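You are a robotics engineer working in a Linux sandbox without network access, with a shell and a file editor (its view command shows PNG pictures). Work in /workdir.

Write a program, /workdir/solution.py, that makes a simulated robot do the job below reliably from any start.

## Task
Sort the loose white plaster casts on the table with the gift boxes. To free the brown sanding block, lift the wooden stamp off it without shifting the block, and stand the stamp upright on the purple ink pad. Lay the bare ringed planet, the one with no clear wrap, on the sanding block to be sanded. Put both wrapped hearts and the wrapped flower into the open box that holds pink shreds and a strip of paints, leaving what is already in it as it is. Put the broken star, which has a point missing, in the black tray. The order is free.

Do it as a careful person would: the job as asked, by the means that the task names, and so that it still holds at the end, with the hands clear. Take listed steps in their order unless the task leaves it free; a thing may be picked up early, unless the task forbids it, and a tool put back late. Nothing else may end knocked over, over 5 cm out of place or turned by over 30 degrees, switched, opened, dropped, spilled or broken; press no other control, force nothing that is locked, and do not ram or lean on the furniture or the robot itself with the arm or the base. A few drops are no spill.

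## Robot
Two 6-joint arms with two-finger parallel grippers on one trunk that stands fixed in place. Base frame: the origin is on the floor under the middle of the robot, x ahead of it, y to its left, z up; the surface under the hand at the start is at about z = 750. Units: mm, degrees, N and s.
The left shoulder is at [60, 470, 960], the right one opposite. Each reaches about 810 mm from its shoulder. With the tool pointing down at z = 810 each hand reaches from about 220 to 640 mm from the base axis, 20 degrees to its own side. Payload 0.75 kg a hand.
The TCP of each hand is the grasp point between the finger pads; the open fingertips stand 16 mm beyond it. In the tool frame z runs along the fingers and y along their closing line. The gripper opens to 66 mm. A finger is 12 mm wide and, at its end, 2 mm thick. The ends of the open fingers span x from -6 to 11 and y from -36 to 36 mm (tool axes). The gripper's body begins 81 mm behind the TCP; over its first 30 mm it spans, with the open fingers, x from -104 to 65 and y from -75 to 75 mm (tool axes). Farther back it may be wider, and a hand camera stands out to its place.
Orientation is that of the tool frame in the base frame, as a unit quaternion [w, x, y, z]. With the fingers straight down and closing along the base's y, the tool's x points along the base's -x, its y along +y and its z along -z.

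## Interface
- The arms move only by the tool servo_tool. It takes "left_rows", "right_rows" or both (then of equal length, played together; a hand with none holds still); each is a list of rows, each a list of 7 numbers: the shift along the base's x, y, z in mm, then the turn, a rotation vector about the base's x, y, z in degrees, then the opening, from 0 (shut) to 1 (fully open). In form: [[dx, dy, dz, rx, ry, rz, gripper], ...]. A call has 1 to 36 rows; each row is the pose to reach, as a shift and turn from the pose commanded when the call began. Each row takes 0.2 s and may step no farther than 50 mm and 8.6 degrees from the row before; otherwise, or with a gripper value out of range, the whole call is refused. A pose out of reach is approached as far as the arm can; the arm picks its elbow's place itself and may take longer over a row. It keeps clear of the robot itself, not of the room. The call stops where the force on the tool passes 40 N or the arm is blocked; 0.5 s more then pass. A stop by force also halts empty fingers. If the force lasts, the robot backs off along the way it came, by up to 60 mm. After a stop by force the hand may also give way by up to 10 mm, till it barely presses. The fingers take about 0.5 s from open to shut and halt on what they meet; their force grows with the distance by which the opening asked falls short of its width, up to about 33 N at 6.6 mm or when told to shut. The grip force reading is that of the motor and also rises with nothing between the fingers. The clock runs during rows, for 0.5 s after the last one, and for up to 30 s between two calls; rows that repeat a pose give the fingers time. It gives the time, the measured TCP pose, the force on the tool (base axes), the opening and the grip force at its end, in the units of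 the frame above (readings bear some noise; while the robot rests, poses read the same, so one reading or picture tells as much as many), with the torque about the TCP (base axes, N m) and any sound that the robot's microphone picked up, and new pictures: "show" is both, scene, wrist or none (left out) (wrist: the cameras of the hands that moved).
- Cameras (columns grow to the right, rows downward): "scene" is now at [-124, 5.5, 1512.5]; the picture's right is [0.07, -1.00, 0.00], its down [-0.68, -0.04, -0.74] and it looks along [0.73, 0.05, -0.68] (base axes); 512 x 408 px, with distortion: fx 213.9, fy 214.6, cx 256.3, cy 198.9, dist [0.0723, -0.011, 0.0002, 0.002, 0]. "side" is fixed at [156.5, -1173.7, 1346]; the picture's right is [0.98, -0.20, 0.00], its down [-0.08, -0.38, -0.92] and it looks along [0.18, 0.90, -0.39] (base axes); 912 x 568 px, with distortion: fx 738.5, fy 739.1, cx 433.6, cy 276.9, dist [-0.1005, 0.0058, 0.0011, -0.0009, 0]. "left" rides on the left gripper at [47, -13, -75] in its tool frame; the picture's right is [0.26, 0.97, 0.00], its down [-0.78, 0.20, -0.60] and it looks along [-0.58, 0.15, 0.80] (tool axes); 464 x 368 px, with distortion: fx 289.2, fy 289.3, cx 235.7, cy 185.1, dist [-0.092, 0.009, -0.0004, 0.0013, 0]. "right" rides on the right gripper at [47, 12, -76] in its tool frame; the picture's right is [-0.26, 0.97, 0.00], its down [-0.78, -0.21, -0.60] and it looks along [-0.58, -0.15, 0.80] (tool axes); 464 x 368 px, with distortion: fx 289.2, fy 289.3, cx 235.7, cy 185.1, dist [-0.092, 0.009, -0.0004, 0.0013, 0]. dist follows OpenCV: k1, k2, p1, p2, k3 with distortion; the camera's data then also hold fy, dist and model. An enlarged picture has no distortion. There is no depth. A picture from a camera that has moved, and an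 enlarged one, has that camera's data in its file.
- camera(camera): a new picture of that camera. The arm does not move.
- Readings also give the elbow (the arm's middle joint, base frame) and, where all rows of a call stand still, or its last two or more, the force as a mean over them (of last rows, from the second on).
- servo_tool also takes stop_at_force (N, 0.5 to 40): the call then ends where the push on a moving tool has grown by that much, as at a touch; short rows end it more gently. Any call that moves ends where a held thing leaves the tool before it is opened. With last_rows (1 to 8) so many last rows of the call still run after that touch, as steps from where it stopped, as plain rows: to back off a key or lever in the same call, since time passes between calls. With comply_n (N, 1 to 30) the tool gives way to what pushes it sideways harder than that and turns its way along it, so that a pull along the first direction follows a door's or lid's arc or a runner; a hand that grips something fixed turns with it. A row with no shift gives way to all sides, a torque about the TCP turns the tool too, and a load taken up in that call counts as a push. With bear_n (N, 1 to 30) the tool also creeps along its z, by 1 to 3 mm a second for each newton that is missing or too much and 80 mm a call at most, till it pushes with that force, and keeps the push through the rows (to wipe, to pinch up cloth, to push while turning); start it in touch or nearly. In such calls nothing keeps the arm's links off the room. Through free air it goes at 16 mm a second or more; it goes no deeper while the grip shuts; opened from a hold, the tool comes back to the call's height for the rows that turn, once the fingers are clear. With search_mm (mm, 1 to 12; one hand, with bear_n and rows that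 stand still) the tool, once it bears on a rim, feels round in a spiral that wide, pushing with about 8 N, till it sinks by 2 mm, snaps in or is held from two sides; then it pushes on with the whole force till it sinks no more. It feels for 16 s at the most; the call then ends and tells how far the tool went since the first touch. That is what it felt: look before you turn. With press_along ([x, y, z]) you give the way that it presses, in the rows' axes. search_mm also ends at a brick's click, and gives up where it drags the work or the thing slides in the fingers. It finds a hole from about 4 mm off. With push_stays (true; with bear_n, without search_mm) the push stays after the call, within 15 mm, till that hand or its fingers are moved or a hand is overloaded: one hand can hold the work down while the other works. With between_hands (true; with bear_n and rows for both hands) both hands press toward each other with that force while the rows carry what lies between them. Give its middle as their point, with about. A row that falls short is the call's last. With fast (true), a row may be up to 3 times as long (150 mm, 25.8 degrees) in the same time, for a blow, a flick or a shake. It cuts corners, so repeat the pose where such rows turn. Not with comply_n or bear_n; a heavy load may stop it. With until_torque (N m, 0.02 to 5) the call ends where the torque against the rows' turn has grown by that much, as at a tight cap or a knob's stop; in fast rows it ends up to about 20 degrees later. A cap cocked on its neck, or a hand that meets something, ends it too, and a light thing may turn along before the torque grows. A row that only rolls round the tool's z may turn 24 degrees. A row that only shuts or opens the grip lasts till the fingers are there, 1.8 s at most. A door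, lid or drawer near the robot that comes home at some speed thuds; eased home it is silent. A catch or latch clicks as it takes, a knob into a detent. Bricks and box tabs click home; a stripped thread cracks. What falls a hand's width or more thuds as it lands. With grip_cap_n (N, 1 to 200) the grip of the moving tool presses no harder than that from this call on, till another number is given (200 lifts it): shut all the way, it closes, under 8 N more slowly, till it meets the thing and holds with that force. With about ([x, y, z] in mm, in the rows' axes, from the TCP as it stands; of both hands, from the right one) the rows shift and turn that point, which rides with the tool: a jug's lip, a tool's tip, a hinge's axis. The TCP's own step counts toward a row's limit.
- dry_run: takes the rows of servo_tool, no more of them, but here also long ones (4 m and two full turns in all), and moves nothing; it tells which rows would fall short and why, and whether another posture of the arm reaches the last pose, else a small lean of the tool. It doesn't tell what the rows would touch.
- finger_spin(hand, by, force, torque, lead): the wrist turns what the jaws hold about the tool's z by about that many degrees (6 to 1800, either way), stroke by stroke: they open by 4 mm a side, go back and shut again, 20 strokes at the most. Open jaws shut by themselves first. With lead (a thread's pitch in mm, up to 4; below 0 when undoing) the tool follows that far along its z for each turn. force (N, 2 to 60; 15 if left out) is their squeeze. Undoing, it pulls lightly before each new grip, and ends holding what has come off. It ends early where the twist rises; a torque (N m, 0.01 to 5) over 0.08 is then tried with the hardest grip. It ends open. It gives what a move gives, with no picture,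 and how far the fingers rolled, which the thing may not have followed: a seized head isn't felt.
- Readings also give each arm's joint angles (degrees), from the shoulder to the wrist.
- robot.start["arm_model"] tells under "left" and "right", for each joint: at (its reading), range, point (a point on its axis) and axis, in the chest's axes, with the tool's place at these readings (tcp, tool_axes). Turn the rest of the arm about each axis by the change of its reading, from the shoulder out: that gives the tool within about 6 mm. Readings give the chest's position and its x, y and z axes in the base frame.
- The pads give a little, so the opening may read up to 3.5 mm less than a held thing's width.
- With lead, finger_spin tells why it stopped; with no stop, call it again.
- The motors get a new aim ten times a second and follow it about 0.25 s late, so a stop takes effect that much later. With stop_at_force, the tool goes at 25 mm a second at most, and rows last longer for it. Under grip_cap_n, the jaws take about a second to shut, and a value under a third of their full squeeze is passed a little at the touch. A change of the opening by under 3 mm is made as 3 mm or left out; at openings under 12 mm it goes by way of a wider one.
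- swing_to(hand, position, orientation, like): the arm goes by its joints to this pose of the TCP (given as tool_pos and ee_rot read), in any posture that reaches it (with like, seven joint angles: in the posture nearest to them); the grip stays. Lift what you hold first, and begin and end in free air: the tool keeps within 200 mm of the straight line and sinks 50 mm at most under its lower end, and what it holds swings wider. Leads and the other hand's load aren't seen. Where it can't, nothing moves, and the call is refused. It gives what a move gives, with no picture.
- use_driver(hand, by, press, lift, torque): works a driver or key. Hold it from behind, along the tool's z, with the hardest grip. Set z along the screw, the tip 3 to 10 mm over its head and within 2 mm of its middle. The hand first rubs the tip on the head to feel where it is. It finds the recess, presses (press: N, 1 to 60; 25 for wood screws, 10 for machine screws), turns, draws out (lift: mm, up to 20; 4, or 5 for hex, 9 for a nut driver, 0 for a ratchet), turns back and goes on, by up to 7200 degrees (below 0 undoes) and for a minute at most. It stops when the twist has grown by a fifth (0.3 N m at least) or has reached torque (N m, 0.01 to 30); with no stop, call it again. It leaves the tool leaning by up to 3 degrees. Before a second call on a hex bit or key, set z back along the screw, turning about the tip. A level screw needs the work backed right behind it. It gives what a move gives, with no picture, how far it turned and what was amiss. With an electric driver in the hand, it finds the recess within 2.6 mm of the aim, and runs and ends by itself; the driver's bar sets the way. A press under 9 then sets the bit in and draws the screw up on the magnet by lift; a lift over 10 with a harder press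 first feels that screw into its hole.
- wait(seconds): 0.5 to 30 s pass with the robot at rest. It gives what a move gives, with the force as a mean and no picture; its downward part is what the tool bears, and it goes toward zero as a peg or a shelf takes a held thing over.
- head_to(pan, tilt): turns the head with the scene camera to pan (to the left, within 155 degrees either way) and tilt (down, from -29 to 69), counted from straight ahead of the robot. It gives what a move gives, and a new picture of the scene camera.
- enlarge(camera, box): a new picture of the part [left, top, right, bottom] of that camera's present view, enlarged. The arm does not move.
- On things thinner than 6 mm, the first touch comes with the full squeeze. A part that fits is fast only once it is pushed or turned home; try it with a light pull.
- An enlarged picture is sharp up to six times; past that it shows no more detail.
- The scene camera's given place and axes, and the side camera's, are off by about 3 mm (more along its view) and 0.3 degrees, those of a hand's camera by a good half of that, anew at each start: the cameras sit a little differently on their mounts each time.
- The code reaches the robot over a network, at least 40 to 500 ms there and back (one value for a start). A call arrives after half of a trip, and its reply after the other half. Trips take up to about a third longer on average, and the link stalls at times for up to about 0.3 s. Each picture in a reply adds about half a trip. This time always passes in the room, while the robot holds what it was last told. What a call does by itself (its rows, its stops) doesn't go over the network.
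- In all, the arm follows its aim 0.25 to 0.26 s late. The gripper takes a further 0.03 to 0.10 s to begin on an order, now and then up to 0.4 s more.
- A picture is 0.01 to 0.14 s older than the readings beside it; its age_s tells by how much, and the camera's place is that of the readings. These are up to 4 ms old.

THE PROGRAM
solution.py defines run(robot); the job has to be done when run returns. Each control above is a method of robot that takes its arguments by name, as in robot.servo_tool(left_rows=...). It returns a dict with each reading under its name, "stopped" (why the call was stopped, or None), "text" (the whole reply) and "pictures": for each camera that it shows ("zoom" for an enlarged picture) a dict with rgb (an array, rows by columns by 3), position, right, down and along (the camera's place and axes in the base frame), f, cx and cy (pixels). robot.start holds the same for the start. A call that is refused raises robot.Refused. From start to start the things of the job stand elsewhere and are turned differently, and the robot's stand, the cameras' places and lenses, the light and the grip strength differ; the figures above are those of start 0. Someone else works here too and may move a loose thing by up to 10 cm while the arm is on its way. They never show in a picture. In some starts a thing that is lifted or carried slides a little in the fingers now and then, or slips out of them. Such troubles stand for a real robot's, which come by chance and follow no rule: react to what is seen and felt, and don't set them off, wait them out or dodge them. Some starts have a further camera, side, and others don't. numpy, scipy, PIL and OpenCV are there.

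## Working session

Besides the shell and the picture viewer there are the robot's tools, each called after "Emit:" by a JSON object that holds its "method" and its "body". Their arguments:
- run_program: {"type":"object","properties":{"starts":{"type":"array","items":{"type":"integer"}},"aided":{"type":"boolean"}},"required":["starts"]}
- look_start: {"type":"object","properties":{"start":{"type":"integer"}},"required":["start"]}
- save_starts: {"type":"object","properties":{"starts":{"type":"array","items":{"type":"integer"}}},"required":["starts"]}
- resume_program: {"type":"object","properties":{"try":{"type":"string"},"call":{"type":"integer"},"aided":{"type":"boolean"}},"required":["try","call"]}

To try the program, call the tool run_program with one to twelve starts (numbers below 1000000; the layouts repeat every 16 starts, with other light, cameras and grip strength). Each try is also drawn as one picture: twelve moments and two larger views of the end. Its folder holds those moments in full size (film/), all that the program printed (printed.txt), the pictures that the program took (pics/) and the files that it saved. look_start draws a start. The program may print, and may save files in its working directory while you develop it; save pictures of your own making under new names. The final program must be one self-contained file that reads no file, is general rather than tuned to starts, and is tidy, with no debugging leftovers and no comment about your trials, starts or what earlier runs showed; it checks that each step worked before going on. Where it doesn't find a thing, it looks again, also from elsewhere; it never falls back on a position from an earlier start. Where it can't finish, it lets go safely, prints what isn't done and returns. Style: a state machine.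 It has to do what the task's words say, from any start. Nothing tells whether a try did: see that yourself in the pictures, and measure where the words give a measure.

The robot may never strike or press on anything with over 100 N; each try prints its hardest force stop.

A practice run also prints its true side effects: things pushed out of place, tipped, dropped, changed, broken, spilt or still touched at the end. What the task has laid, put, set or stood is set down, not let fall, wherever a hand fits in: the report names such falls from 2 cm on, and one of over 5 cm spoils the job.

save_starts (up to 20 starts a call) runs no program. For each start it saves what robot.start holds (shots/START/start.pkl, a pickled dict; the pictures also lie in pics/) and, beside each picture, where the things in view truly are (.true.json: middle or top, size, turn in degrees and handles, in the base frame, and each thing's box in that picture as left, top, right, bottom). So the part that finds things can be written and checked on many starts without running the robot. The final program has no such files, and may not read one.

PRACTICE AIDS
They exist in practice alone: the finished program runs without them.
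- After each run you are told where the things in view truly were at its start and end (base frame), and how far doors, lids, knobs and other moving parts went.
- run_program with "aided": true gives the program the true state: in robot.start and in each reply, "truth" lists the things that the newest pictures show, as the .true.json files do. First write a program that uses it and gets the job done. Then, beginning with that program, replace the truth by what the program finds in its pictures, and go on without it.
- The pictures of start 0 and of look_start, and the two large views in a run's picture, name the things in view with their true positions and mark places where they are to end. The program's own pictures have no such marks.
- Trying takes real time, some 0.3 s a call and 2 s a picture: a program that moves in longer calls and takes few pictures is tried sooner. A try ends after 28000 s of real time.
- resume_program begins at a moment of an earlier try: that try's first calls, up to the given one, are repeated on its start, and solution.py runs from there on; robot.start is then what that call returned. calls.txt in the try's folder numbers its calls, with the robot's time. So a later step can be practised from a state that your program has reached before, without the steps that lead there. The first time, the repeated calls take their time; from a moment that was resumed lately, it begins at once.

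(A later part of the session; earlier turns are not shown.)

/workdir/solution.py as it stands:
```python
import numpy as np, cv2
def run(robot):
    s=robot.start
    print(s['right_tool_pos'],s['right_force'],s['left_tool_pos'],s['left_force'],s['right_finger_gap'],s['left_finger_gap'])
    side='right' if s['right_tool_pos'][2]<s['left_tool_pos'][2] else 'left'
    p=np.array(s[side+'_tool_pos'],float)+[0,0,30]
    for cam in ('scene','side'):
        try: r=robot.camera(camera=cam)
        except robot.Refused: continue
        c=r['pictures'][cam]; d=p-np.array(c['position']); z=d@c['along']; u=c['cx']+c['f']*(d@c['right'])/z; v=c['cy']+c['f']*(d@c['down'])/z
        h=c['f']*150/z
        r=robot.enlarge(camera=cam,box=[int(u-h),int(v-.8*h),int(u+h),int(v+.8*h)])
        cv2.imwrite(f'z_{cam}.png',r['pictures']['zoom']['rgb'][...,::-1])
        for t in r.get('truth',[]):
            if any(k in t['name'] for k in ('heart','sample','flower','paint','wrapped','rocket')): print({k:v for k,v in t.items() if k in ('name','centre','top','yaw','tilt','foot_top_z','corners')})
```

```bash
cd /workdir; ls; wc -l src/*; cat build.py
```

```text
V13.pkl
an1.py
an2.py
an3.py
an4.py
an5.py
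an6.py
build.py
cal.pkl
dbg.py
debug.txt
dev.py
devlib.py
endv.py
exp1.py
exp2.py
exp3.py
exp4.py
m1.py
m2.py
m3.py
mont.py
pf.py
pics
reg0.py
runs
shots
solution.py
src
src_018
src_021
src_023
src_027
start0
stuck1.pkl
stuck2.pkl
sub.py
sv.py
t1.py
t10.py
t11.py
t12.py
t13.py
t14.py
t15.py
t16.py
t17.py
t18.py
t19.py
t2.py
t20.py
t21.py
t22.py
t23.py
t24.py
t25.py
t26.py
t27.py
t28.py
t29.py
t3.py
t30.py
t31.py
t32.py
t33.py
t34.py
t35.py
t36.py
t37.py
t38.py
t39.py
t4.py
t40.py
t41.py
t42.py
t43.py
t44.py
t45.py
t46.py
t47.py
t48.py
t49.py
t5.py
t50.py
t51.py
t52.py
t53.py
t54.py
t55.py
t56.py
t57.py
t6.py
t7.py
t8.py
t9.py
tab.py
tr.py
v
x1.py
x2.py
x3.py
x4.py
x5.py
x6.py
  152 src/a_base.py
   51 src/b_kin.py
   80 src/c_survey.py
  173 src/d_things.py
  257 src/e_find.py
  298 src/f_arm.py
  372 src/g_plan.py
  353 src/h_job.py
  138 src/z_debug.py
 1874 total
import glob,sys,re
final='final' in sys.argv
parts=[open(f).read().rstrip('\n') for f in sorted(glob.glob('/workdir/src/*.py')) if not (final and 'z_debug' in f)]
text='\n\n\n'.join(parts)+'\n'
if final: text=''.join(l for l in text.splitlines(True) if '# DEBUG' not in l)
text=text.replace('TEST = ""','TEST = %r'%' '.join(sys.argv[1:]))
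open('/workdir/solution.py','w').write(text)
compile(text,'solution.py','exec'); print(len(text.splitlines()),'lines')
```

```bash
cd /workdir; cat src/g_plan.py
```

```text
# --------------------------------------------------------------------------
# Planning grasps and ways that keep the hand clear
# --------------------------------------------------------------------------

BASE = Pose.level(0, 0, 0, 0)
TABLE = Solid.upright(BASE, 700, 0, 520, 900, 0, 0, TABLE_Z)
ROBOT = [Solid.upright(BASE, 0, 0, 180, 700, 0, 0, 835)] + [
    Solid.upright(BASE, *shoulder[:2], 105, 105, 105, 0, 1020) for shoulder in SHOULDERS.values()]
HAND_BLOCKS = [((-17, -77, -98), (32, 77, -70)), ((45, -25, -88), (68, 25, -62)), ((-105, -23, -143), (-60, 23, -103)),
               ((-60, -25, -140), (25, 25, -120)), ((-30, -25, -215), (30, 25, -140))]
# Shifts by which a way can pass its ends: away from the boxes, toward the arm's own side, and up.
LIFTS = np.array([(0, 0, 0), (0, 0, 50), (-40, 0, 50), (0, 0, 110), (-45, 0, 110), (-60, 50, 60), (-20, 0, 180),
                  (-70, 0, 180)])
BENDS = 300
LEANS = range(-40, 41, 4)
# Heights of a carry above its higher end, and limits to its x beyond its nearer end, each with its cost.
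RISES = {16: 2, 24: 3, 32: 4, 42: 7, 70: 20, 100: 32}
LANES = {np.inf: 0, 24: 1, 10: 2.5, 0: 4, -12: 9, -26: 16}
SPONGE_DENT = 4.0   # how much lower the fingertips go on the sponge
RELEASE = 6.0       # the least by which the fingers open to let go
PUSH = 32.0         # the length of a push
ROOMY = 9.0         # the clearance from which on a pose costs nothing
LOAD_ROOM = 5.5     # the least by which the fingertips and what they carry pass over anything
AWKWARD = 45.0      # the cost from which on it may pay to make room first


def hover(share=1.0):
    """The hand's pose, relative to a grasp, at this share of the way from which its camera sees the thing."""
    return Pose(np.array([8.0, 0.0, -70.0]) * share, np.eye(3))


def hand_points(gap):
    """Points on the fingers and the edges of the hand's parts, in the tool frame, each with a slack."""
    points = list(finger_points(gap).reshape(-1, 3))
    for low, high in HAND_BLOCKS:
        grid = np.array(list(itertools.product(*(np.linspace(a, b, (b - a) // 14 + 2) for a, b in zip(low, high)))))
        points += list(grid[((grid == low) | (grid == high)).sum(axis=1) >= 2])
    return np.c_[points, np.clip(0.04 * (17 - np.array(points)[:, 2]), 0, 4)]


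def body_points(kind):
    """Points round a thing, in its own frame."""
    rims = [solid.outlines() for solid in Thing(kind, BASE).solids()]
    return np.concatenate([outline for rim in rims for outline in (rim[0], rim[len(rim) // 2])])


def clearances(poses, points, solids):
    """For each hand pose, how far the points stay from the solids, less their slack."""
    at, axes = np.array([pose.at for pose in poses]), np.array([pose.axes for pose in poses])
    placed = points[:, :3] @ np.swapaxes(axes, 1, 2) + at[:, None]
    slack, least = points[:, 3], np.full(len(poses), 60.0)
    for solid in solids:
        near = solid.distance(at - 100 * axes[..., 2]) < 190
        if near.any():
            least[near] = np.minimum(least[near], (solid.distance(placed[near]) - slack).min(axis=1))
    return least


def sunk(solids, z):
    """The solids, with those that reach no higher than a floor at z moved out of the fingertips' way."""
    return [replace(solid, pose=solid.pose.shifted(-14 * UP)) if solid.pose.at[2] + solid.half[2] < z + 2 else solid
            for solid in solids]


def joint_path(side, corners, mm):
    """Joint readings along straight lines in joint space, in steps that move the hand little."""
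    path = []
    for start, end in zip(corners, corners[1:]):
        _, _, at, axes = chain(side, np.linspace(start, end, 21))
        length = np.linalg.norm(np.diff(at, axis=0), axis=1).max() * 20
        turn = np.linalg.norm(to_vector(axes[1:] @ np.swapaxes(axes[:-1], 1, 2)), axis=1).max() * 20
        steps = max(length / mm, turn / 5.5, np.abs(end - start).max() / JOINT_STEP)
        path += list(np.linspace(start, end, int(steps) + 2)[1:])


@dataclass(frozen=True)
class Route:
    room: float
    detour: np.ndarray  # the steps from its two ends to the poses by which it passes them
    corners: list       # joint readings


def route_or_none(arm, goal, scene, margin=18.0):
    """A joint path through free air to a pose, or None.

    It tries ways that rise and draw back at the ends. If all are tight, it bends the best one at random.
    """
    solids, points = scene.solids() + ROBOT + [TABLE], hand_points(arm.opening)
    needed = min(margin, clearances([arm.pose, goal], points, solids).min() - 1.5)

    def better(best, detour):
        *between, end = arm.joints_for([arm.pose.nudged(detour[0]), goal.nudged(detour[1]), goal])
        corners = [arm.joints, *itertools.compress(between, detour.any(axis=1)), end]
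        if np.isnan(corners).any():
            return best
        hands = [arm.calibration.hand(joints) for joints in joint_path(arm.side, corners, 15)]
        return max(best, Route(clearances(hands, points, solids).min(), detour, corners), key=lambda way: way.room)

    lifts = np.pad(LIFTS * [1, np.sign(SHOULDERS[arm.side][1]), 1], ((0, 0), (0, 3)))
    best = Route(-np.inf, np.zeros((2, 6)), None)
    for pair in sorted(itertools.product(lifts, lifts), key=lambda pair: np.abs(pair).sum()):
        if best.room < needed:
            best = better(best, np.array(pair))
    for bend in np.random.default_rng(0).normal(0, [20, 20, 20, 6, 6, 6], (BENDS, 2, 6)):
        if best.room < min(needed, 11):
            best = better(best, best.detour + bend)
    return joint_path(arm.side, best.corners, 34) if best.room >= min(needed, 4) else None


def route(arm, goal, scene):
    path = route_or_none(arm, goal, scene)
    if path is None:
        raise Trouble(f"no free way for the {arm.side} arm")
    return path


@dataclass(frozen=True)
class Goal:
    """A pose in which a thing may be set down, and how much it is disliked."""
    pose: Pose
    cost: float = 0.0
    slot: float = None


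@dataclass(frozen=True)
class Move:
    """One arm takes one thing and sets it down elsewhere."""
    arm: Arm
    thing: Thing
    grip: Grip
    hold: Pose          # of the hand, in the thing's frame
    cost: float
    room: float
    goal: Goal = None
    target: Thing = None
    way: list = None    # poses of the thing between lifting and lowering; None for a push

    @property
    def grasp(self):
        return self.thing.pose @ self.hold


def discomfort(joints):
    """A cost for postures near a straight wrist or a stretched elbow; infinite beyond reach."""
    cost = 0.012 * np.maximum(35 - joints[:, 4], 0) ** 2 + 0.15 * np.maximum(40 - joints[:, 2], 0)
    return np.nan_to_num(cost, nan=np.inf)


def tightness(room):
    return np.maximum(ROOMY - room, 0) + np.maximum(4 - room, 0) * 2


def mistrust(arm, poses):
    """For each hand pose, a cost that grows with every move that went wrong from one like it."""
    return [5.0 * sum(np.linalg.norm(pose.step_to(failed) / [60, 60, 60, 25, 25, 25]) < 1 for failed in arm.failures)
            for pose in poses]


def best_apart(costs, gap):
    """The indices of a row of costs, best first, without those within the gap of a better one."""
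    kept = []
    for index in np.argsort(costs):
        if all(abs(index - other) > gap for other in kept):
            kept.append(index)
    return kept


def grasps(arms, thing, grips, scene):
    """The ways to take the thing, best first."""
    solids, moves = sunk(scene.solids(without=thing) + ROBOT, thing.pose.at[2]), []
    options = list(itertools.product((0, 180), LEANS))
    for grip in grips:
        holds = [grip.hand(*option).shifted(-SPONGE_DENT * scene.is_soft(thing.pose.at) * UP) for option in options]
        stages = [[thing.pose @ hold @ hover(share) for hold in holds] for share in (0, 0.3, 0.6, 1)]
        rooms = np.min([clearances(poses, hand_points(grip.opening), solids) for poses in stages], axis=0)
        for arm in arms:
            start, above = arm.joints_for(stages[0]), arm.joints_for(stages[-1])
            distance = abs(thing.pose.at[1] - SHOULDERS[arm.side][1])
            costs = (np.maximum(discomfort(start), discomfort(above)) + tightness(rooms) + grip.cost
                     + [0.004 * lean ** 2 for _, lean in options] + 0.004 * distance + mistrust(arm, stages[0]))
            smooth = np.abs(start - above).max(axis=1) < 70
            costs = np.where(smooth & (rooms > -1), costs, np.inf)
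            moves += [Move(arm, thing, grip, holds[index], costs[index], rooms[index])
                      for index in best_apart(costs, 2) if np.isfinite(costs[index])]
    return sorted(moves, key=lambda move: move.cost)


def loaded_points(move, opening, slack=0.0):
    body = move.hold.to_local(body_points(move.thing.kind))
    return np.r_[hand_points(opening), np.c_[body, np.full(len(body), slack)]]


def carry_ways(start, goal):
    """Level ways for a thing, the safest first: (cost, its poses from lifted to above the goal).

    To pass the box's lid, the hand can tip toward the robot or keep to a lane nearer the table's edge.
    """
    options = [(RISES[rise] + LANES[lane] + 0.1 * tip + 0.3 * turns_first, rise, lane, tip, turns_first)
               for rise, lane, tip, turns_first in itertools.product(RISES, LANES, (0, 9, 18), (False, True))]
    near, level = min(start.at[0], goal.at[0]), max(start.at[2], goal.at[2])
    slant = 0.6 * unit(goal.at - start.at)[1]
    for cost, rise, lane, tip, turns_first in sorted(options):
        first, last = (pose.shifted(UP * (level + rise - pose.at[2])) for pose in (start, goal))
        entry, leave = (max(pose.at[0] - near - lane, 0) for pose in (start, goal))
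        turned = Pose(first.at, last.axes) if turns_first else first
        yield cost, [first, turned.nudged([-entry, slant * entry, 0, 0, -tip, 0]),
                     last.nudged([-leave, -slant * leave, 0, 0, -tip, 0]), last]


def carry_way(move, start, goal, scene):
    """The best way on which the hand and the held thing stay clear: (cost, poses of the thing)."""
    solids, points = scene.solids(without=move.thing) + ROBOT + [TABLE], loaded_points(move, move.grip.width)
    floor, lowest = max(start.at[2], goal.at[2]), points[points[:, 2] > -25]
    at_ends = clearances([start @ move.hold, goal @ move.hold], hand_points(move.grip.width), sunk(solids, floor)).min()
    best = (np.inf, None)
    for cost, way in carry_ways(start, goal):
        if cost > best[0]:
            break
        hands = [pose @ move.hold for a, b in zip(way, way[1:]) for pose in [a, *a.line_to(b, 12, 6)]]
        joints = move.arm.joints_for([pose @ move.hold for pose in start.line_to(way[0])] + hands
                                     + [pose @ move.hold for pose in way[-1].line_to(goal)])
        if np.abs(np.diff(joints, axis=0)).max() < 35 and clearances(hands, lowest, solids).min() > LOAD_ROOM:
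            room = clearances(hands, points, solids).min()
            if room > min(at_ends - 2, 1):
                best = min(best, (cost + tightness(room) + discomfort(joints).max(), way), key=lambda option: option[0])
    return best


def with_goal(move, goals, scene):
    """The move with the best of the goals that it can reach, or None."""
    start = move.thing.pose
    solids = sunk(scene.solids(without=move.thing) + ROBOT, min(goal.pose.at[2] for goal in goals))
    joints = move.arm.joints_for([goal.pose @ move.hold for goal in goals])
    swings = np.abs(joints - move.arm.joints_for([move.grasp])).max(axis=1)
    turns = np.abs([wrap(goal.pose.yaw - start.yaw) for goal in goals])
    costs = discomfort(joints) + 0.01 * swings + 0.015 * turns + [goal.cost for goal in goals]
    goals, costs = [goal for goal, swing in zip(goals, swings) if swing < 170], costs[swings < 170]
    if not goals:
        return None
    points = loaded_points(move, move.grip.width + RELEASE, slack=-6.0)
    rooms = np.min([clearances([goal.pose.shifted(UP * rise) @ move.hold for goal in goals], points, solids)
                    for rise in (0, 12)], axis=0)
    costs += tightness(rooms)
    for index in [index for index in np.argsort(costs) if rooms[index] > -2][:3]:
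        cost, way = carry_way(move, start, goals[index].pose, scene)
        if way:
            return replace(move, cost=move.cost + costs[index] + cost, goal=goals[index], way=way)
    return None


def goals_at(target, thing, free_slots):
    """Where the thing may be set down on or in its target."""
    yaws = thing.pose.yaw + np.arange(-150, 151, 10)
    if target.kind is BOX:
        slots = [slot for slot in free_slots if slot] or free_slots
        side = target.pose.to_local(thing.pose.at)[1]
        return [Goal(Pose.level(*target.pose.to_base([x, slot + y, BOX_FILL]), yaw),
                     0.1 * abs(x + 15) + 0.3 * abs(y) + 0.02 * abs(slot - side), slot)
                for slot in slots for x in (-15, -10) for y in (-3, 0, 3) for yaw in yaws]
    z = TABLE_Z + (TRAY_FLOOR if target.kind is TRAY else target.kind.height)
    half, goals = np.abs(target.kind.slices[0][:, :2]).max(axis=0), []
    for yaw in yaws:
        pose = Pose.level(*target.pose.at[:2], z, yaw)
        reach = np.abs(target.pose.to_local(pose.to_base(body_points(thing.kind)))[:, :2]).max(axis=0)
        goals.append(Goal(pose, (0.2 if thing.kind is PLANET else 0.7) * np.maximum(reach + 8 - half, 0).max()))
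    return goals


def can_approach(move, scene):
    return route_or_none(move.arm, move.grasp @ hover(), scene) is not None


def plan_move(arms, thing, goals, scene):
    """The best way to bring the thing to one of the goals, or None."""
    moves, best = grasps(arms, thing, thing.kind.grips, scene), None
    for count, move in enumerate(moves[:40]):
        if best and (move.cost > min(moves[0].cost + 10, best.cost) or count > 14):
            break
        whole = with_goal(move, goals, scene)
        if whole and (best is None or whole.cost < best.cost) and can_approach(whole, scene):
            best = whole
    return best


def ease_at(arms, thing, pose, scene):
    """The cost of the best grasp if the thing lay in that pose."""
    moved = replace(thing, pose=pose)
    moves = grasps(arms, moved, thing.kind.grips, scene.replaced(thing, moved))
    return moves[0].cost if moves else np.inf


def straddles(kind):
    """Forks that take a thing between the fingers just behind its middle, in each direction in which it fits."""
    outline, forks = np.concatenate(kind.slices), []
    for across in range(0, 360, 15):
        axes = turn_about(2, across)
        low, high = np.percentile(outline @ axes[:, 0], (0, 100))
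        if high - low < FULL_OPENING - 3:
            forks.append(Grip(tuple(axes @ [(low + high) / 2, 10, 5]), across, high - low - 8, FULL_OPENING,
                              cost=AWKWARD + max(high - low - 56, 0)))
    return forks


def plan_push(arms, thing, scene, veers=(0,)):
    """A short push with the parted fingers that draws a thing out of a tight place, or None."""
    solids, pushes = sunk(scene.solids(without=thing) + ROBOT, thing.pose.at[2]), {}
    support, box = scene.support(thing.pose.at), scene.one(BOX)
    moves = grasps(arms, thing, thing.kind.forks + straddles(thing.kind), scene)
    for move, veer in itertools.product(moves, veers):
        end = thing.pose.shifted(-PUSH * unit(turn_about(2, thing.pose.yaw + veer) @ [*move.grip.at[:2], 0]))
        key = tuple(end.at.round())
        stays_on = support.covers(end.at, 8) if support else is_on_table(end.at, box.pose, 27)
        if key in pushes or not stays_on:
            continue
        hands = [pose @ move.hold for pose in thing.pose.line_to(end, 6)]
        rooms = clearances(hands, loaded_points(move, move.grip.width), solids)
        is_free = rooms[np.argmax(rooms > -1):].min() > -1 and rooms[-1] > 4    # at first the thing may touch
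        if is_free and np.isfinite(move.arm.joints_for(hands)).all() and can_approach(move, scene):
            pushes[key] = replace(move, goal=Goal(end, min(ease_at(arms, thing, end, scene), 2 * AWKWARD)))
    return min(pushes.values(), key=lambda move: move.cost + 2 * move.goal.cost, default=None)


def leans_on(thing, tray):
    """Whether the thing lies across the tray's wall."""
    points = thing.outlines()[0]
    return any(tray.covers(point, 8) for point in points) and not all(tray.covers(point) for point in points)


def plan_sweep(arms, thing, tray, scene):
    """A stroke just above the tray's rim that pushes a thing off it, to the side on which it mostly lies; or None."""
    along = unit((tray.pose.at - thing.pose.at) * [1, 1, 0]) * (1 if tray.covers(thing.pose.at, 4) else -1)
    behind = thing.pose.to_local([*(thing.pose.at - 52 * along)[:2], TABLE_Z + TRAY.height + 8])
    square, end = np.degrees(np.arctan2(behind[1], behind[0])) + 90, thing.pose.shifted(70 * along)
    forks = [Grip(tuple(behind), square + skew, 18, 18, cost=abs(skew) / 6) for skew in range(-90, 90, 15)]
    for move in grasps(arms, thing, forks, scene)[:20]:
        hands = [pose @ move.hold for pose in thing.pose.line_to(end, 6)]
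        is_free = clearances(hands, hand_points(move.grip.width), scene.solids(without=thing)).min() > 1
        if is_free and np.isfinite(move.arm.joints_for(hands)).all() and can_approach(move, scene):
            return replace(move, goal=Goal(end))
    return None


def plan_shift(arms, thing, scene):
    """A short carry to a spot on the table from which the thing is easier to take, or None."""
    x, y, _ = scene.one(BOX).pose.at
    solids, goals = scene.solids(without=thing), []
    for by, turn in itertools.product((-90, -45, 0, 45, 90), (-60, -30, 0, 30, 60)):
        pose = Pose.level(x + 15, np.clip(thing.pose.at[1] + by, y - 680, y + 300), TABLE_Z, thing.pose.yaw + turn)
        if min(solid.distance(pose.at + 10 * UP) for solid in solids) > 55:
            goals.append(Goal(pose, 2 * ease_at(arms, thing, pose, scene) + 0.02 * abs(by)))
    goals = [goal for goal in goals if goal.cost < 30]
    return plan_move(arms, thing, goals, scene) if goals else None


def plan_errand(arms, thing, target, scene, free_slots, may_prepare):
    """The next move toward the target, or None: the whole way if that is easy, else perhaps one that makes room."""
    if may_prepare and target.kind is TRAY and leans_on(thing, target):
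        return plan_sweep(arms, thing, target, scene)
    direct = plan_move(arms, thing, goals_at(target, thing, free_slots), scene)
    moves = [replace(direct, target=target)] if direct else []
    if may_prepare and not (direct and direct.room >= 3 and direct.cost < AWKWARD):
        push = plan_push(arms, thing, scene) or plan_push(arms, thing, scene, veers=(-25, 25))
        moves += [replace(move, cost=move.cost + 12) for move in (push, plan_shift(arms, thing, scene)) if move]
    return min(moves, key=lambda move: move.cost, default=None)


def release_opening(move, scene):
    """The widest opening for which there is room at the goal."""
    solids = sunk(scene.solids(without=move.thing), move.goal.pose.at[2])
    return max(np.linspace(move.grip.width + RELEASE, move.grip.opening, 4),
               key=lambda gap: (min(clearances([move.goal.pose @ move.hold], hand_points(gap), solids)[0], 5), gap))
```

```bash
cd /workdir; cat src/h_job.py
```

```text
# --------------------------------------------------------------------------
# The job
# --------------------------------------------------------------------------

ERRANDS = ((STAMP, PAD), (STAR, TRAY), (PLANET, BLOCK), (FLOWER, BOX), (HEART, BOX))
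WANTED = {HEART: 2, FLOWER: 1, STAR: 1, PLANET: 1, STAMP: 1, BLOCK: 1, PAD: 1, TRAY: 1}
PARKED = {side: Pose(np.array([290.0, y, 1080.0]), hand_axes(0)) for side, y in (("left", 520.0), ("right", -520.0))}
# Where each hand looks to learn its errors: x and y from the box, z, yaw and lean.
LOOKOUTS = {"left": ((4, 240, 940, 0, -5), (-21, 240, 900, -50, 10), (-12, 240, 890, 70, 5),
                     (-20, 90, 950, 100, 0), (-20, 50, 960, -90, 10)),
            "right": ((4, -520, 940, 0, -5), (-21, -520, 900, 50, 10), (-12, -520, 890, -70, 5),
                      (-15, -220, 950, -80, 0), (-15, -160, 930, -90, -15))}
SEARCH_STOPS = {"left": (330, 190), "right": (-660, -520, -380, -240)}      # y from the box
MOST_TROUBLES = 14
MOST_SEARCHES = 6
MOST_PREPARATIONS = 5
HEAD_PANS = (0, 12, -12, 0)


def is_placed(thing, target):
    if target.kind is BOX or target.kind is TRAY and leans_on(thing, target):
        return False
    return thing.pose.at[2] > TABLE_Z and target.covers(thing.pose.at, 16)


def is_near(thing, other, mm, degrees):
    return (thing.kind is other.kind and np.linalg.norm(thing.pose.at - other.pose.at) < mm
            and abs(wrap(thing.pose.yaw - other.pose.yaw, thing.kind.period)) < degrees)


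class Job:
    """A state machine: each state is a method that returns the next one."""

    def __init__(self, robot):
        self.robot = robot
        self.arms = [Arm(robot, side) for side in SHOULDERS]
        self.scene = self.table = self.move = None
        self.held_gap = None    # the fingers' gap round the thing in the hand
        self.sighted = []       # things that only a hand's camera has shown
        self.doubted = []       # things that a hand's camera failed to confirm
        self.phantoms = []      # doubted things in whose place the fingers found nothing
        self.delivered = None   # the kind that last left the hand for the box, and its slot unless it slipped out
        self.boxed = {}         # what has been put into each slot of the box
        self.prepared = []      # the kinds that were moved only to make room
        self.troubles = self.searches = 0

    def run(self):
        state = self.begin
        while state:
            debug_state(state)  # DEBUG
            try:
                state = state()
            except (Trouble, self.robot.Refused, ValueError, LookupError, cv2.error) as trouble:
                debug_trouble(trouble)  # DEBUG
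                print(f"Trouble in '{state.__name__}': {trouble}")
                self.troubles += 1
                state = self.recover if self.troubles < MOST_TROUBLES + 4 else self.finish

    # ---- What is known ----

    def wanted(self):
        """How many things of each kind there should be outside the box."""
        return {kind: count - list(self.boxed.values()).count(kind) for kind, count in WANTED.items()}

    def missing(self):
        return [kind for kind, count in self.wanted().items() if len(self.scene.all(kind)) < count]

    def read(self, view):
        return read_scene(Chart.of(view, *WORK_AREA, TABLE_Z + 10), self.scene, self.wanted(), self.phantoms)

    def adopt(self, things):
        """Adds those things to the scene that are missing from it; returns them."""
        adopted = []
        for thing in things:
            if thing.kind in self.missing() and not self.scene.has_one_like(thing):
                self.scene.add(thing)
                adopted.append(thing)
        return adopted

    def errands(self):
        """The things that aren't where they belong, each with its target; the highest first."""
        targets = ((kind, self.scene.one(target)) for kind, target in ERRANDS)
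        return sorted(((thing, target) for kind, target in targets if target for thing in self.scene.all(kind)
                       if not is_placed(thing, target)), key=lambda errand: -errand[0].pose.at[2])

    def free_slots(self):
        return [slot for slot in BOX_SLOTS if slot not in self.boxed]

    def count_delivery(self, before):
        """Counts the delivered cast as boxed if it no longer shows outside and a slot has become whiter."""
        (kind, aimed_at), self.delivered = self.delivered, None
        gains = {slot: self.scene.whiteness[slot] - before.whiteness[slot] + 0.12 * (slot == aimed_at)
                 for slot in self.free_slots()}
        note("  gains", {k: round(float(v), 2) for k, v in gains.items()})  # DEBUG
        if kind in self.missing() and max(gains.values()) > 0.15:
            self.boxed[max(gains, key=gains.get)] = kind

    def is_doubted(self, thing):
        return any(is_near(thing, other, 4, 10) for other in self.doubted)

    def holds(self):
        return self.held_gap is not None and self.move.arm.gap > 0.6 * self.held_gap

    def confirm(self, thing, hidden_by):
        """The thing as the moving hand's camera finds it. If it seems moved, the head must look again first."""
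        view, z = self.move.arm.look(self.table), thing.kind.slices[len(thing.kind.slices) // 2][0, 2]
        chart = Chart.of(view, thing.pose.at[:2] - 130, thing.pose.at[:2] + 130, thing.pose.at[2] + z)
        finder = Finder(chart, least_shown=0.7 if thing.kind.grips else 0.25)
        finder.hide(hidden_by)
        found = finder.refit_box(thing) if thing.kind is BOX else finder.fit(thing, 14, 16)
        debug_look(self, finder, thing, found)  # DEBUG
        if not (found.score >= STILL and is_near(found, thing, 13, 12) or self.is_doubted(thing)):
            self.doubted.append(thing)
            raise Trouble(f"the {thing.kind.name} isn't where it was")
        return found if found.score >= SEEN else thing

    def look_from(self, arm, ahead, across, z, yaw, lean):
        """The hand camera's view from a pose given by its x and y from the box; None if the way isn't free."""
        x, y, _ = self.scene.one(BOX).pose.at
        pose = Pose(np.array([max(x + ahead, 280), y + across, z]), hand_axes(yaw, lean))
        path = route_or_none(arm, pose, self.scene)
        if path is None:
            return None
        arm.run(path)
        return arm.look(self.table)

    def park(self, arm):
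        if np.linalg.norm(arm.pose.at - PARKED[arm.side].at) > 40:
            arm.run(route(arm, PARKED[arm.side], self.scene))

    # ---- States: getting to know the table ----

    def begin(self):
        for arm in self.arms:
            x, y, _ = 0.15 * SHOULDERS[arm.side] + 0.85 * arm.pose.at
            above = Pose(np.array([x, y, PARKED[arm.side].at[2]]), hand_axes(0))
            corners = arm.joints_for([above, PARKED[arm.side]])
            arm.run(joint_path(arm.side, [arm.joints, *corners[np.isfinite(corners[:, 0])]], 28))
        self.robot.head_to(pan=HEAD_PANS[self.troubles], tilt=HEAD_TILT)
        return self.survey

    def survey(self):
        areas, before = [WORK_AREA], self.scene
        if before:
            middle = before.one(BOX).pose.at[:2]
            areas.insert(0, (middle + [-70, -790], middle + [260, 440]))
        for area in areas:
            view = survey(self.robot, *area)
            scene = self.read(view)
            debug_blind(scene)  # DEBUG
            if scene is None:
                raise Trouble("the open box isn't in sight")
            self.scene, self.table = scene, TableMap(view, scene)
            debug_scene(self, view)  # DEBUG
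            if self.delivered:
                self.count_delivery(before)
            if not self.missing():
                break
        return self.search if any(arm.calibration.gains for arm in self.arms) else self.calibrate

    def calibrate(self):
        for arm in self.arms:
            for lookout in LOOKOUTS[arm.side]:
                self.look_from(arm, *lookout)
                debug_cal(arm, lookout[1])  # DEBUG
            self.park(arm)
        return self.search

    def search(self):
        """Looks along the table with the hands' cameras for anything that the head camera doesn't show."""
        self.sighted = self.adopt(self.sighted)
        if self.missing() and self.searches < MOST_SEARCHES:
            self.searches += 1
            for arm in self.arms:
                for across in SEARCH_STOPS[arm.side]:
                    view = self.missing() and self.look_from(arm, -20, across, 990, 0, -10)
                    if view:
                        self.sighted += self.adopt(self.read(view).things)
                        debug_search(self, view)  # DEBUG
                self.park(arm)
        return self.choose

    def choose(self):
        if self.troubles >= MOST_TROUBLES:
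            return self.finish
        stamp = self.scene.one(STAMP)
        for thing, target in self.errands():
            if target.kind is BLOCK and (stamp is None or target.covers(stamp.pose.at)):
                continue
            may_prepare = thing.kind in CASTS and self.prepared.count(thing.kind) < MOST_PREPARATIONS
            self.move = plan_errand(self.arms, thing, target, self.scene, self.free_slots(), may_prepare)
            if self.move:
                self.prepared += [] if self.move.target else [thing.kind]
                debug_move(self)  # DEBUG
                return self.approach
        return self.finish

    # ---- States: moving one thing ----

    def approach(self):
        arm = self.move.arm
        self.sighted = [thing for thing in self.sighted if thing is not self.move.thing]
        arm.set_fingers(self.move.grip.opening)
        arm.run(route(arm, self.move.grasp @ hover(), self.scene))
        return self.aim

    def aim(self):
        thing = self.move.thing
        found = self.confirm(thing, self.scene.screens(thing.pose.at[2]))
        if not self.move.way:   # a fork stays square to the neighbour
            found = replace(found, pose=Pose(found.pose.at, thing.pose.axes))
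        self.scene, self.move = self.scene.replaced(thing, found), replace(self.move, thing=found)
        return self.descend if self.move.way else self.push

    def descend(self):
        """A cast is held only near its foot, so the fingertips go down to what it lies on."""
        move, arm = self.move, self.move.arm
        feels = move.thing.kind in CASTS and not self.scene.is_soft(move.thing.pose.at)
        arm.run(arm.line(move.grasp @ hover(0.4)))
        arm.run(arm.line(move.grasp.shifted(3.5 * feels * UP), mm=5), free=False)
        touched = feels and arm.feel_down(move.grasp.at[2] - 9)
        debug_at(arm, move.grasp, "down")  # DEBUG
        short = (arm.pose.at - move.grasp.at)[2]
        if short > 7:
            raise Trouble(f"the fingers didn't get down round the {move.thing.kind.name}")
        if touched:
            arm.calibration.low += short
            arm.ease_up(0.8)
        return self.grip

    def push(self):
        """Lowers the parted fingers straight down between the thing and its neighbour, and draws it away."""
        move, arm = self.move, self.move.arm
        arm.run(arm.line(move.grasp.shifted(38 * UP)))
        arm.run(arm.line(move.grasp.shifted(3 * UP), mm=4), free=False)
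        debug_at(arm, move.grasp, "fork")  # DEBUG
        if (arm.pose.at - move.grasp.at)[2] > 9:
            raise Trouble(f"the fingers didn't get down behind the {move.thing.kind.name}")
        end = move.goal.pose.shifted(3 * UP) @ move.hold
        arm.run(arm.line(arm.pose.shifted(7 * unit(end.at - arm.pose.at))), free=False)
        arm.set_fingers(move.grip.width)
        arm.run(arm.line(end, mm=4), free=False)
        debug_at(arm, move.goal.pose @ move.hold, "pushed")  # DEBUG
        return self.release

    def grip(self):
        move, arm = self.move, self.move.arm
        arm.set_fingers(0)
        debug_at(arm, move.grasp, "shut")  # DEBUG
        if arm.gap < 3 and self.is_doubted(move.thing):
            self.phantoms.append(move.thing)
        if not 0.75 * move.grip.width < arm.gap < move.grip.width + 6:
            raise Trouble(f"the fingers missed the {move.thing.kind.name}")
        self.held_gap = arm.gap
        return self.carry

    def carry(self):
        move, arm = self.move, self.move.arm
        now = arm.pose @ move.hold.inverse()
        lifted = now.shifted(UP * (move.way[0].at[2] - now.at[2]))
        arm.run(arm.line(*[pose @ move.hold for pose in [lifted, *move.way[1:]]], mm=12), free=False)
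        debug_at(arm, move.way[-1] @ move.hold, "carried")  # DEBUG
        if not self.holds():
            raise Trouble(f"the {move.thing.kind.name} has slipped")
        return self.check_target if move.target else self.set_down

    def check_target(self):
        move = self.move
        found = self.confirm(move.target, [replace(move.thing, pose=move.arm.pose @ move.hold.inverse())])
        shift = (found.pose.at - move.target.pose.at) * ramp(found.score, 0.5, 0.75)
        self.move = replace(move, goal=replace(move.goal, pose=move.goal.pose.shifted(shift)))
        return self.set_down

    def set_down(self):
        move, arm = self.move, self.move.arm
        end = move.goal.pose @ move.hold
        arm.run(arm.line(end.shifted(UP * (arm.pose.at - end.at)[2]), end.shifted(7 * UP), mm=4), free=False)
        arm.feel_down(end.at[2] - 10)
        debug_at(arm, end, "set", "wrist")  # DEBUG
        if move.target and (arm.pose.at - end.at)[2] > 14:
            raise Trouble(f"the {move.thing.kind.name} doesn't get down to its place")
        if not self.holds():
            raise Trouble(f"the {move.thing.kind.name} has slipped")
        arm.ease_up(2.0 if move.thing.kind in CASTS else 0.0)   # or the parting fingertips would drag the support along
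        debug_at(arm, end, "eased")  # DEBUG
        return self.release

    def release(self):
        move, arm = self.move, self.move.arm
        arm.set_fingers(release_opening(move, self.scene))
        self.held_gap = None
        if move.goal.slot is not None:
            self.delivered = move.thing.kind, move.goal.slot
        self.scene = self.scene.replaced(move.thing, replace(move.thing, pose=move.goal.pose))
        return self.withdraw

    def withdraw(self):
        arm, self.move = self.move.arm, None
        if arm.pose.at[2] < TABLE_Z + 150:
            raised = arm.pose.shifted(14 * UP)
            arm.run(arm.line(raised, raised @ Pose(np.array([0.0, 0.0, -36.0]), np.eye(3))))
        return self.clear

    def clear(self):
        for arm in self.arms:
            self.park(arm)
        return self.survey

    # ---- States: when something has gone wrong, and the end ----

    def recover(self):
        """Ends the move under way without letting anything fall."""
        move = self.move
        if self.scene is None:
            return self.begin if self.troubles < len(HEAD_PANS) else self.finish
        if move is None:
            return self.clear
        move.arm.failures.append(move.grasp)
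        now = move.arm.pose @ move.hold.inverse()
        if self.holds():
            if move.target is None:
                return self.let_go
            way = carry_way(move, now, move.thing.pose, self.scene)[1] or move.way[::-1]
            self.move = replace(move, target=None, goal=Goal(move.thing.pose), way=way)
            return self.carry
        if self.held_gap and move.goal.slot is not None and self.scene.one(BOX).covers(now.at, -40):
            self.delivered = move.thing.kind, None
        elif move.arm.opening < move.grip.opening:
            move.arm.set_fingers(move.grip.opening)
        self.held_gap = None
        return self.withdraw

    def let_go(self):
        """Lowers the held thing where it is, until it rests."""
        move, arm = self.move, self.move.arm
        now = arm.pose @ move.hold.inverse()
        self.move = replace(move, goal=Goal(now.shifted(UP * (self.scene.floor(now.at) - now.at[2]))))
        with contextlib.suppress(Trouble):
            arm.run(arm.line(self.move.goal.pose.shifted(3 * UP) @ move.hold, mm=3), free=False)
        return self.release

    def finish(self):
        if self.scene is None:
            undone = ["the open box wasn't found, so nothing was moved"]
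        else:
            undone = [f"a {kind.name} wasn't found" for kind in self.missing()]
            undone += [f"the {thing.kind.name} isn't at the {target.kind.name}" for thing, target in self.errands()]
        print(f"Not done: {'; '.join(undone)}." if undone else "Done.")


def run(robot):
    robot = Logged(robot)  # DEBUG
    Job(robot).run()
```

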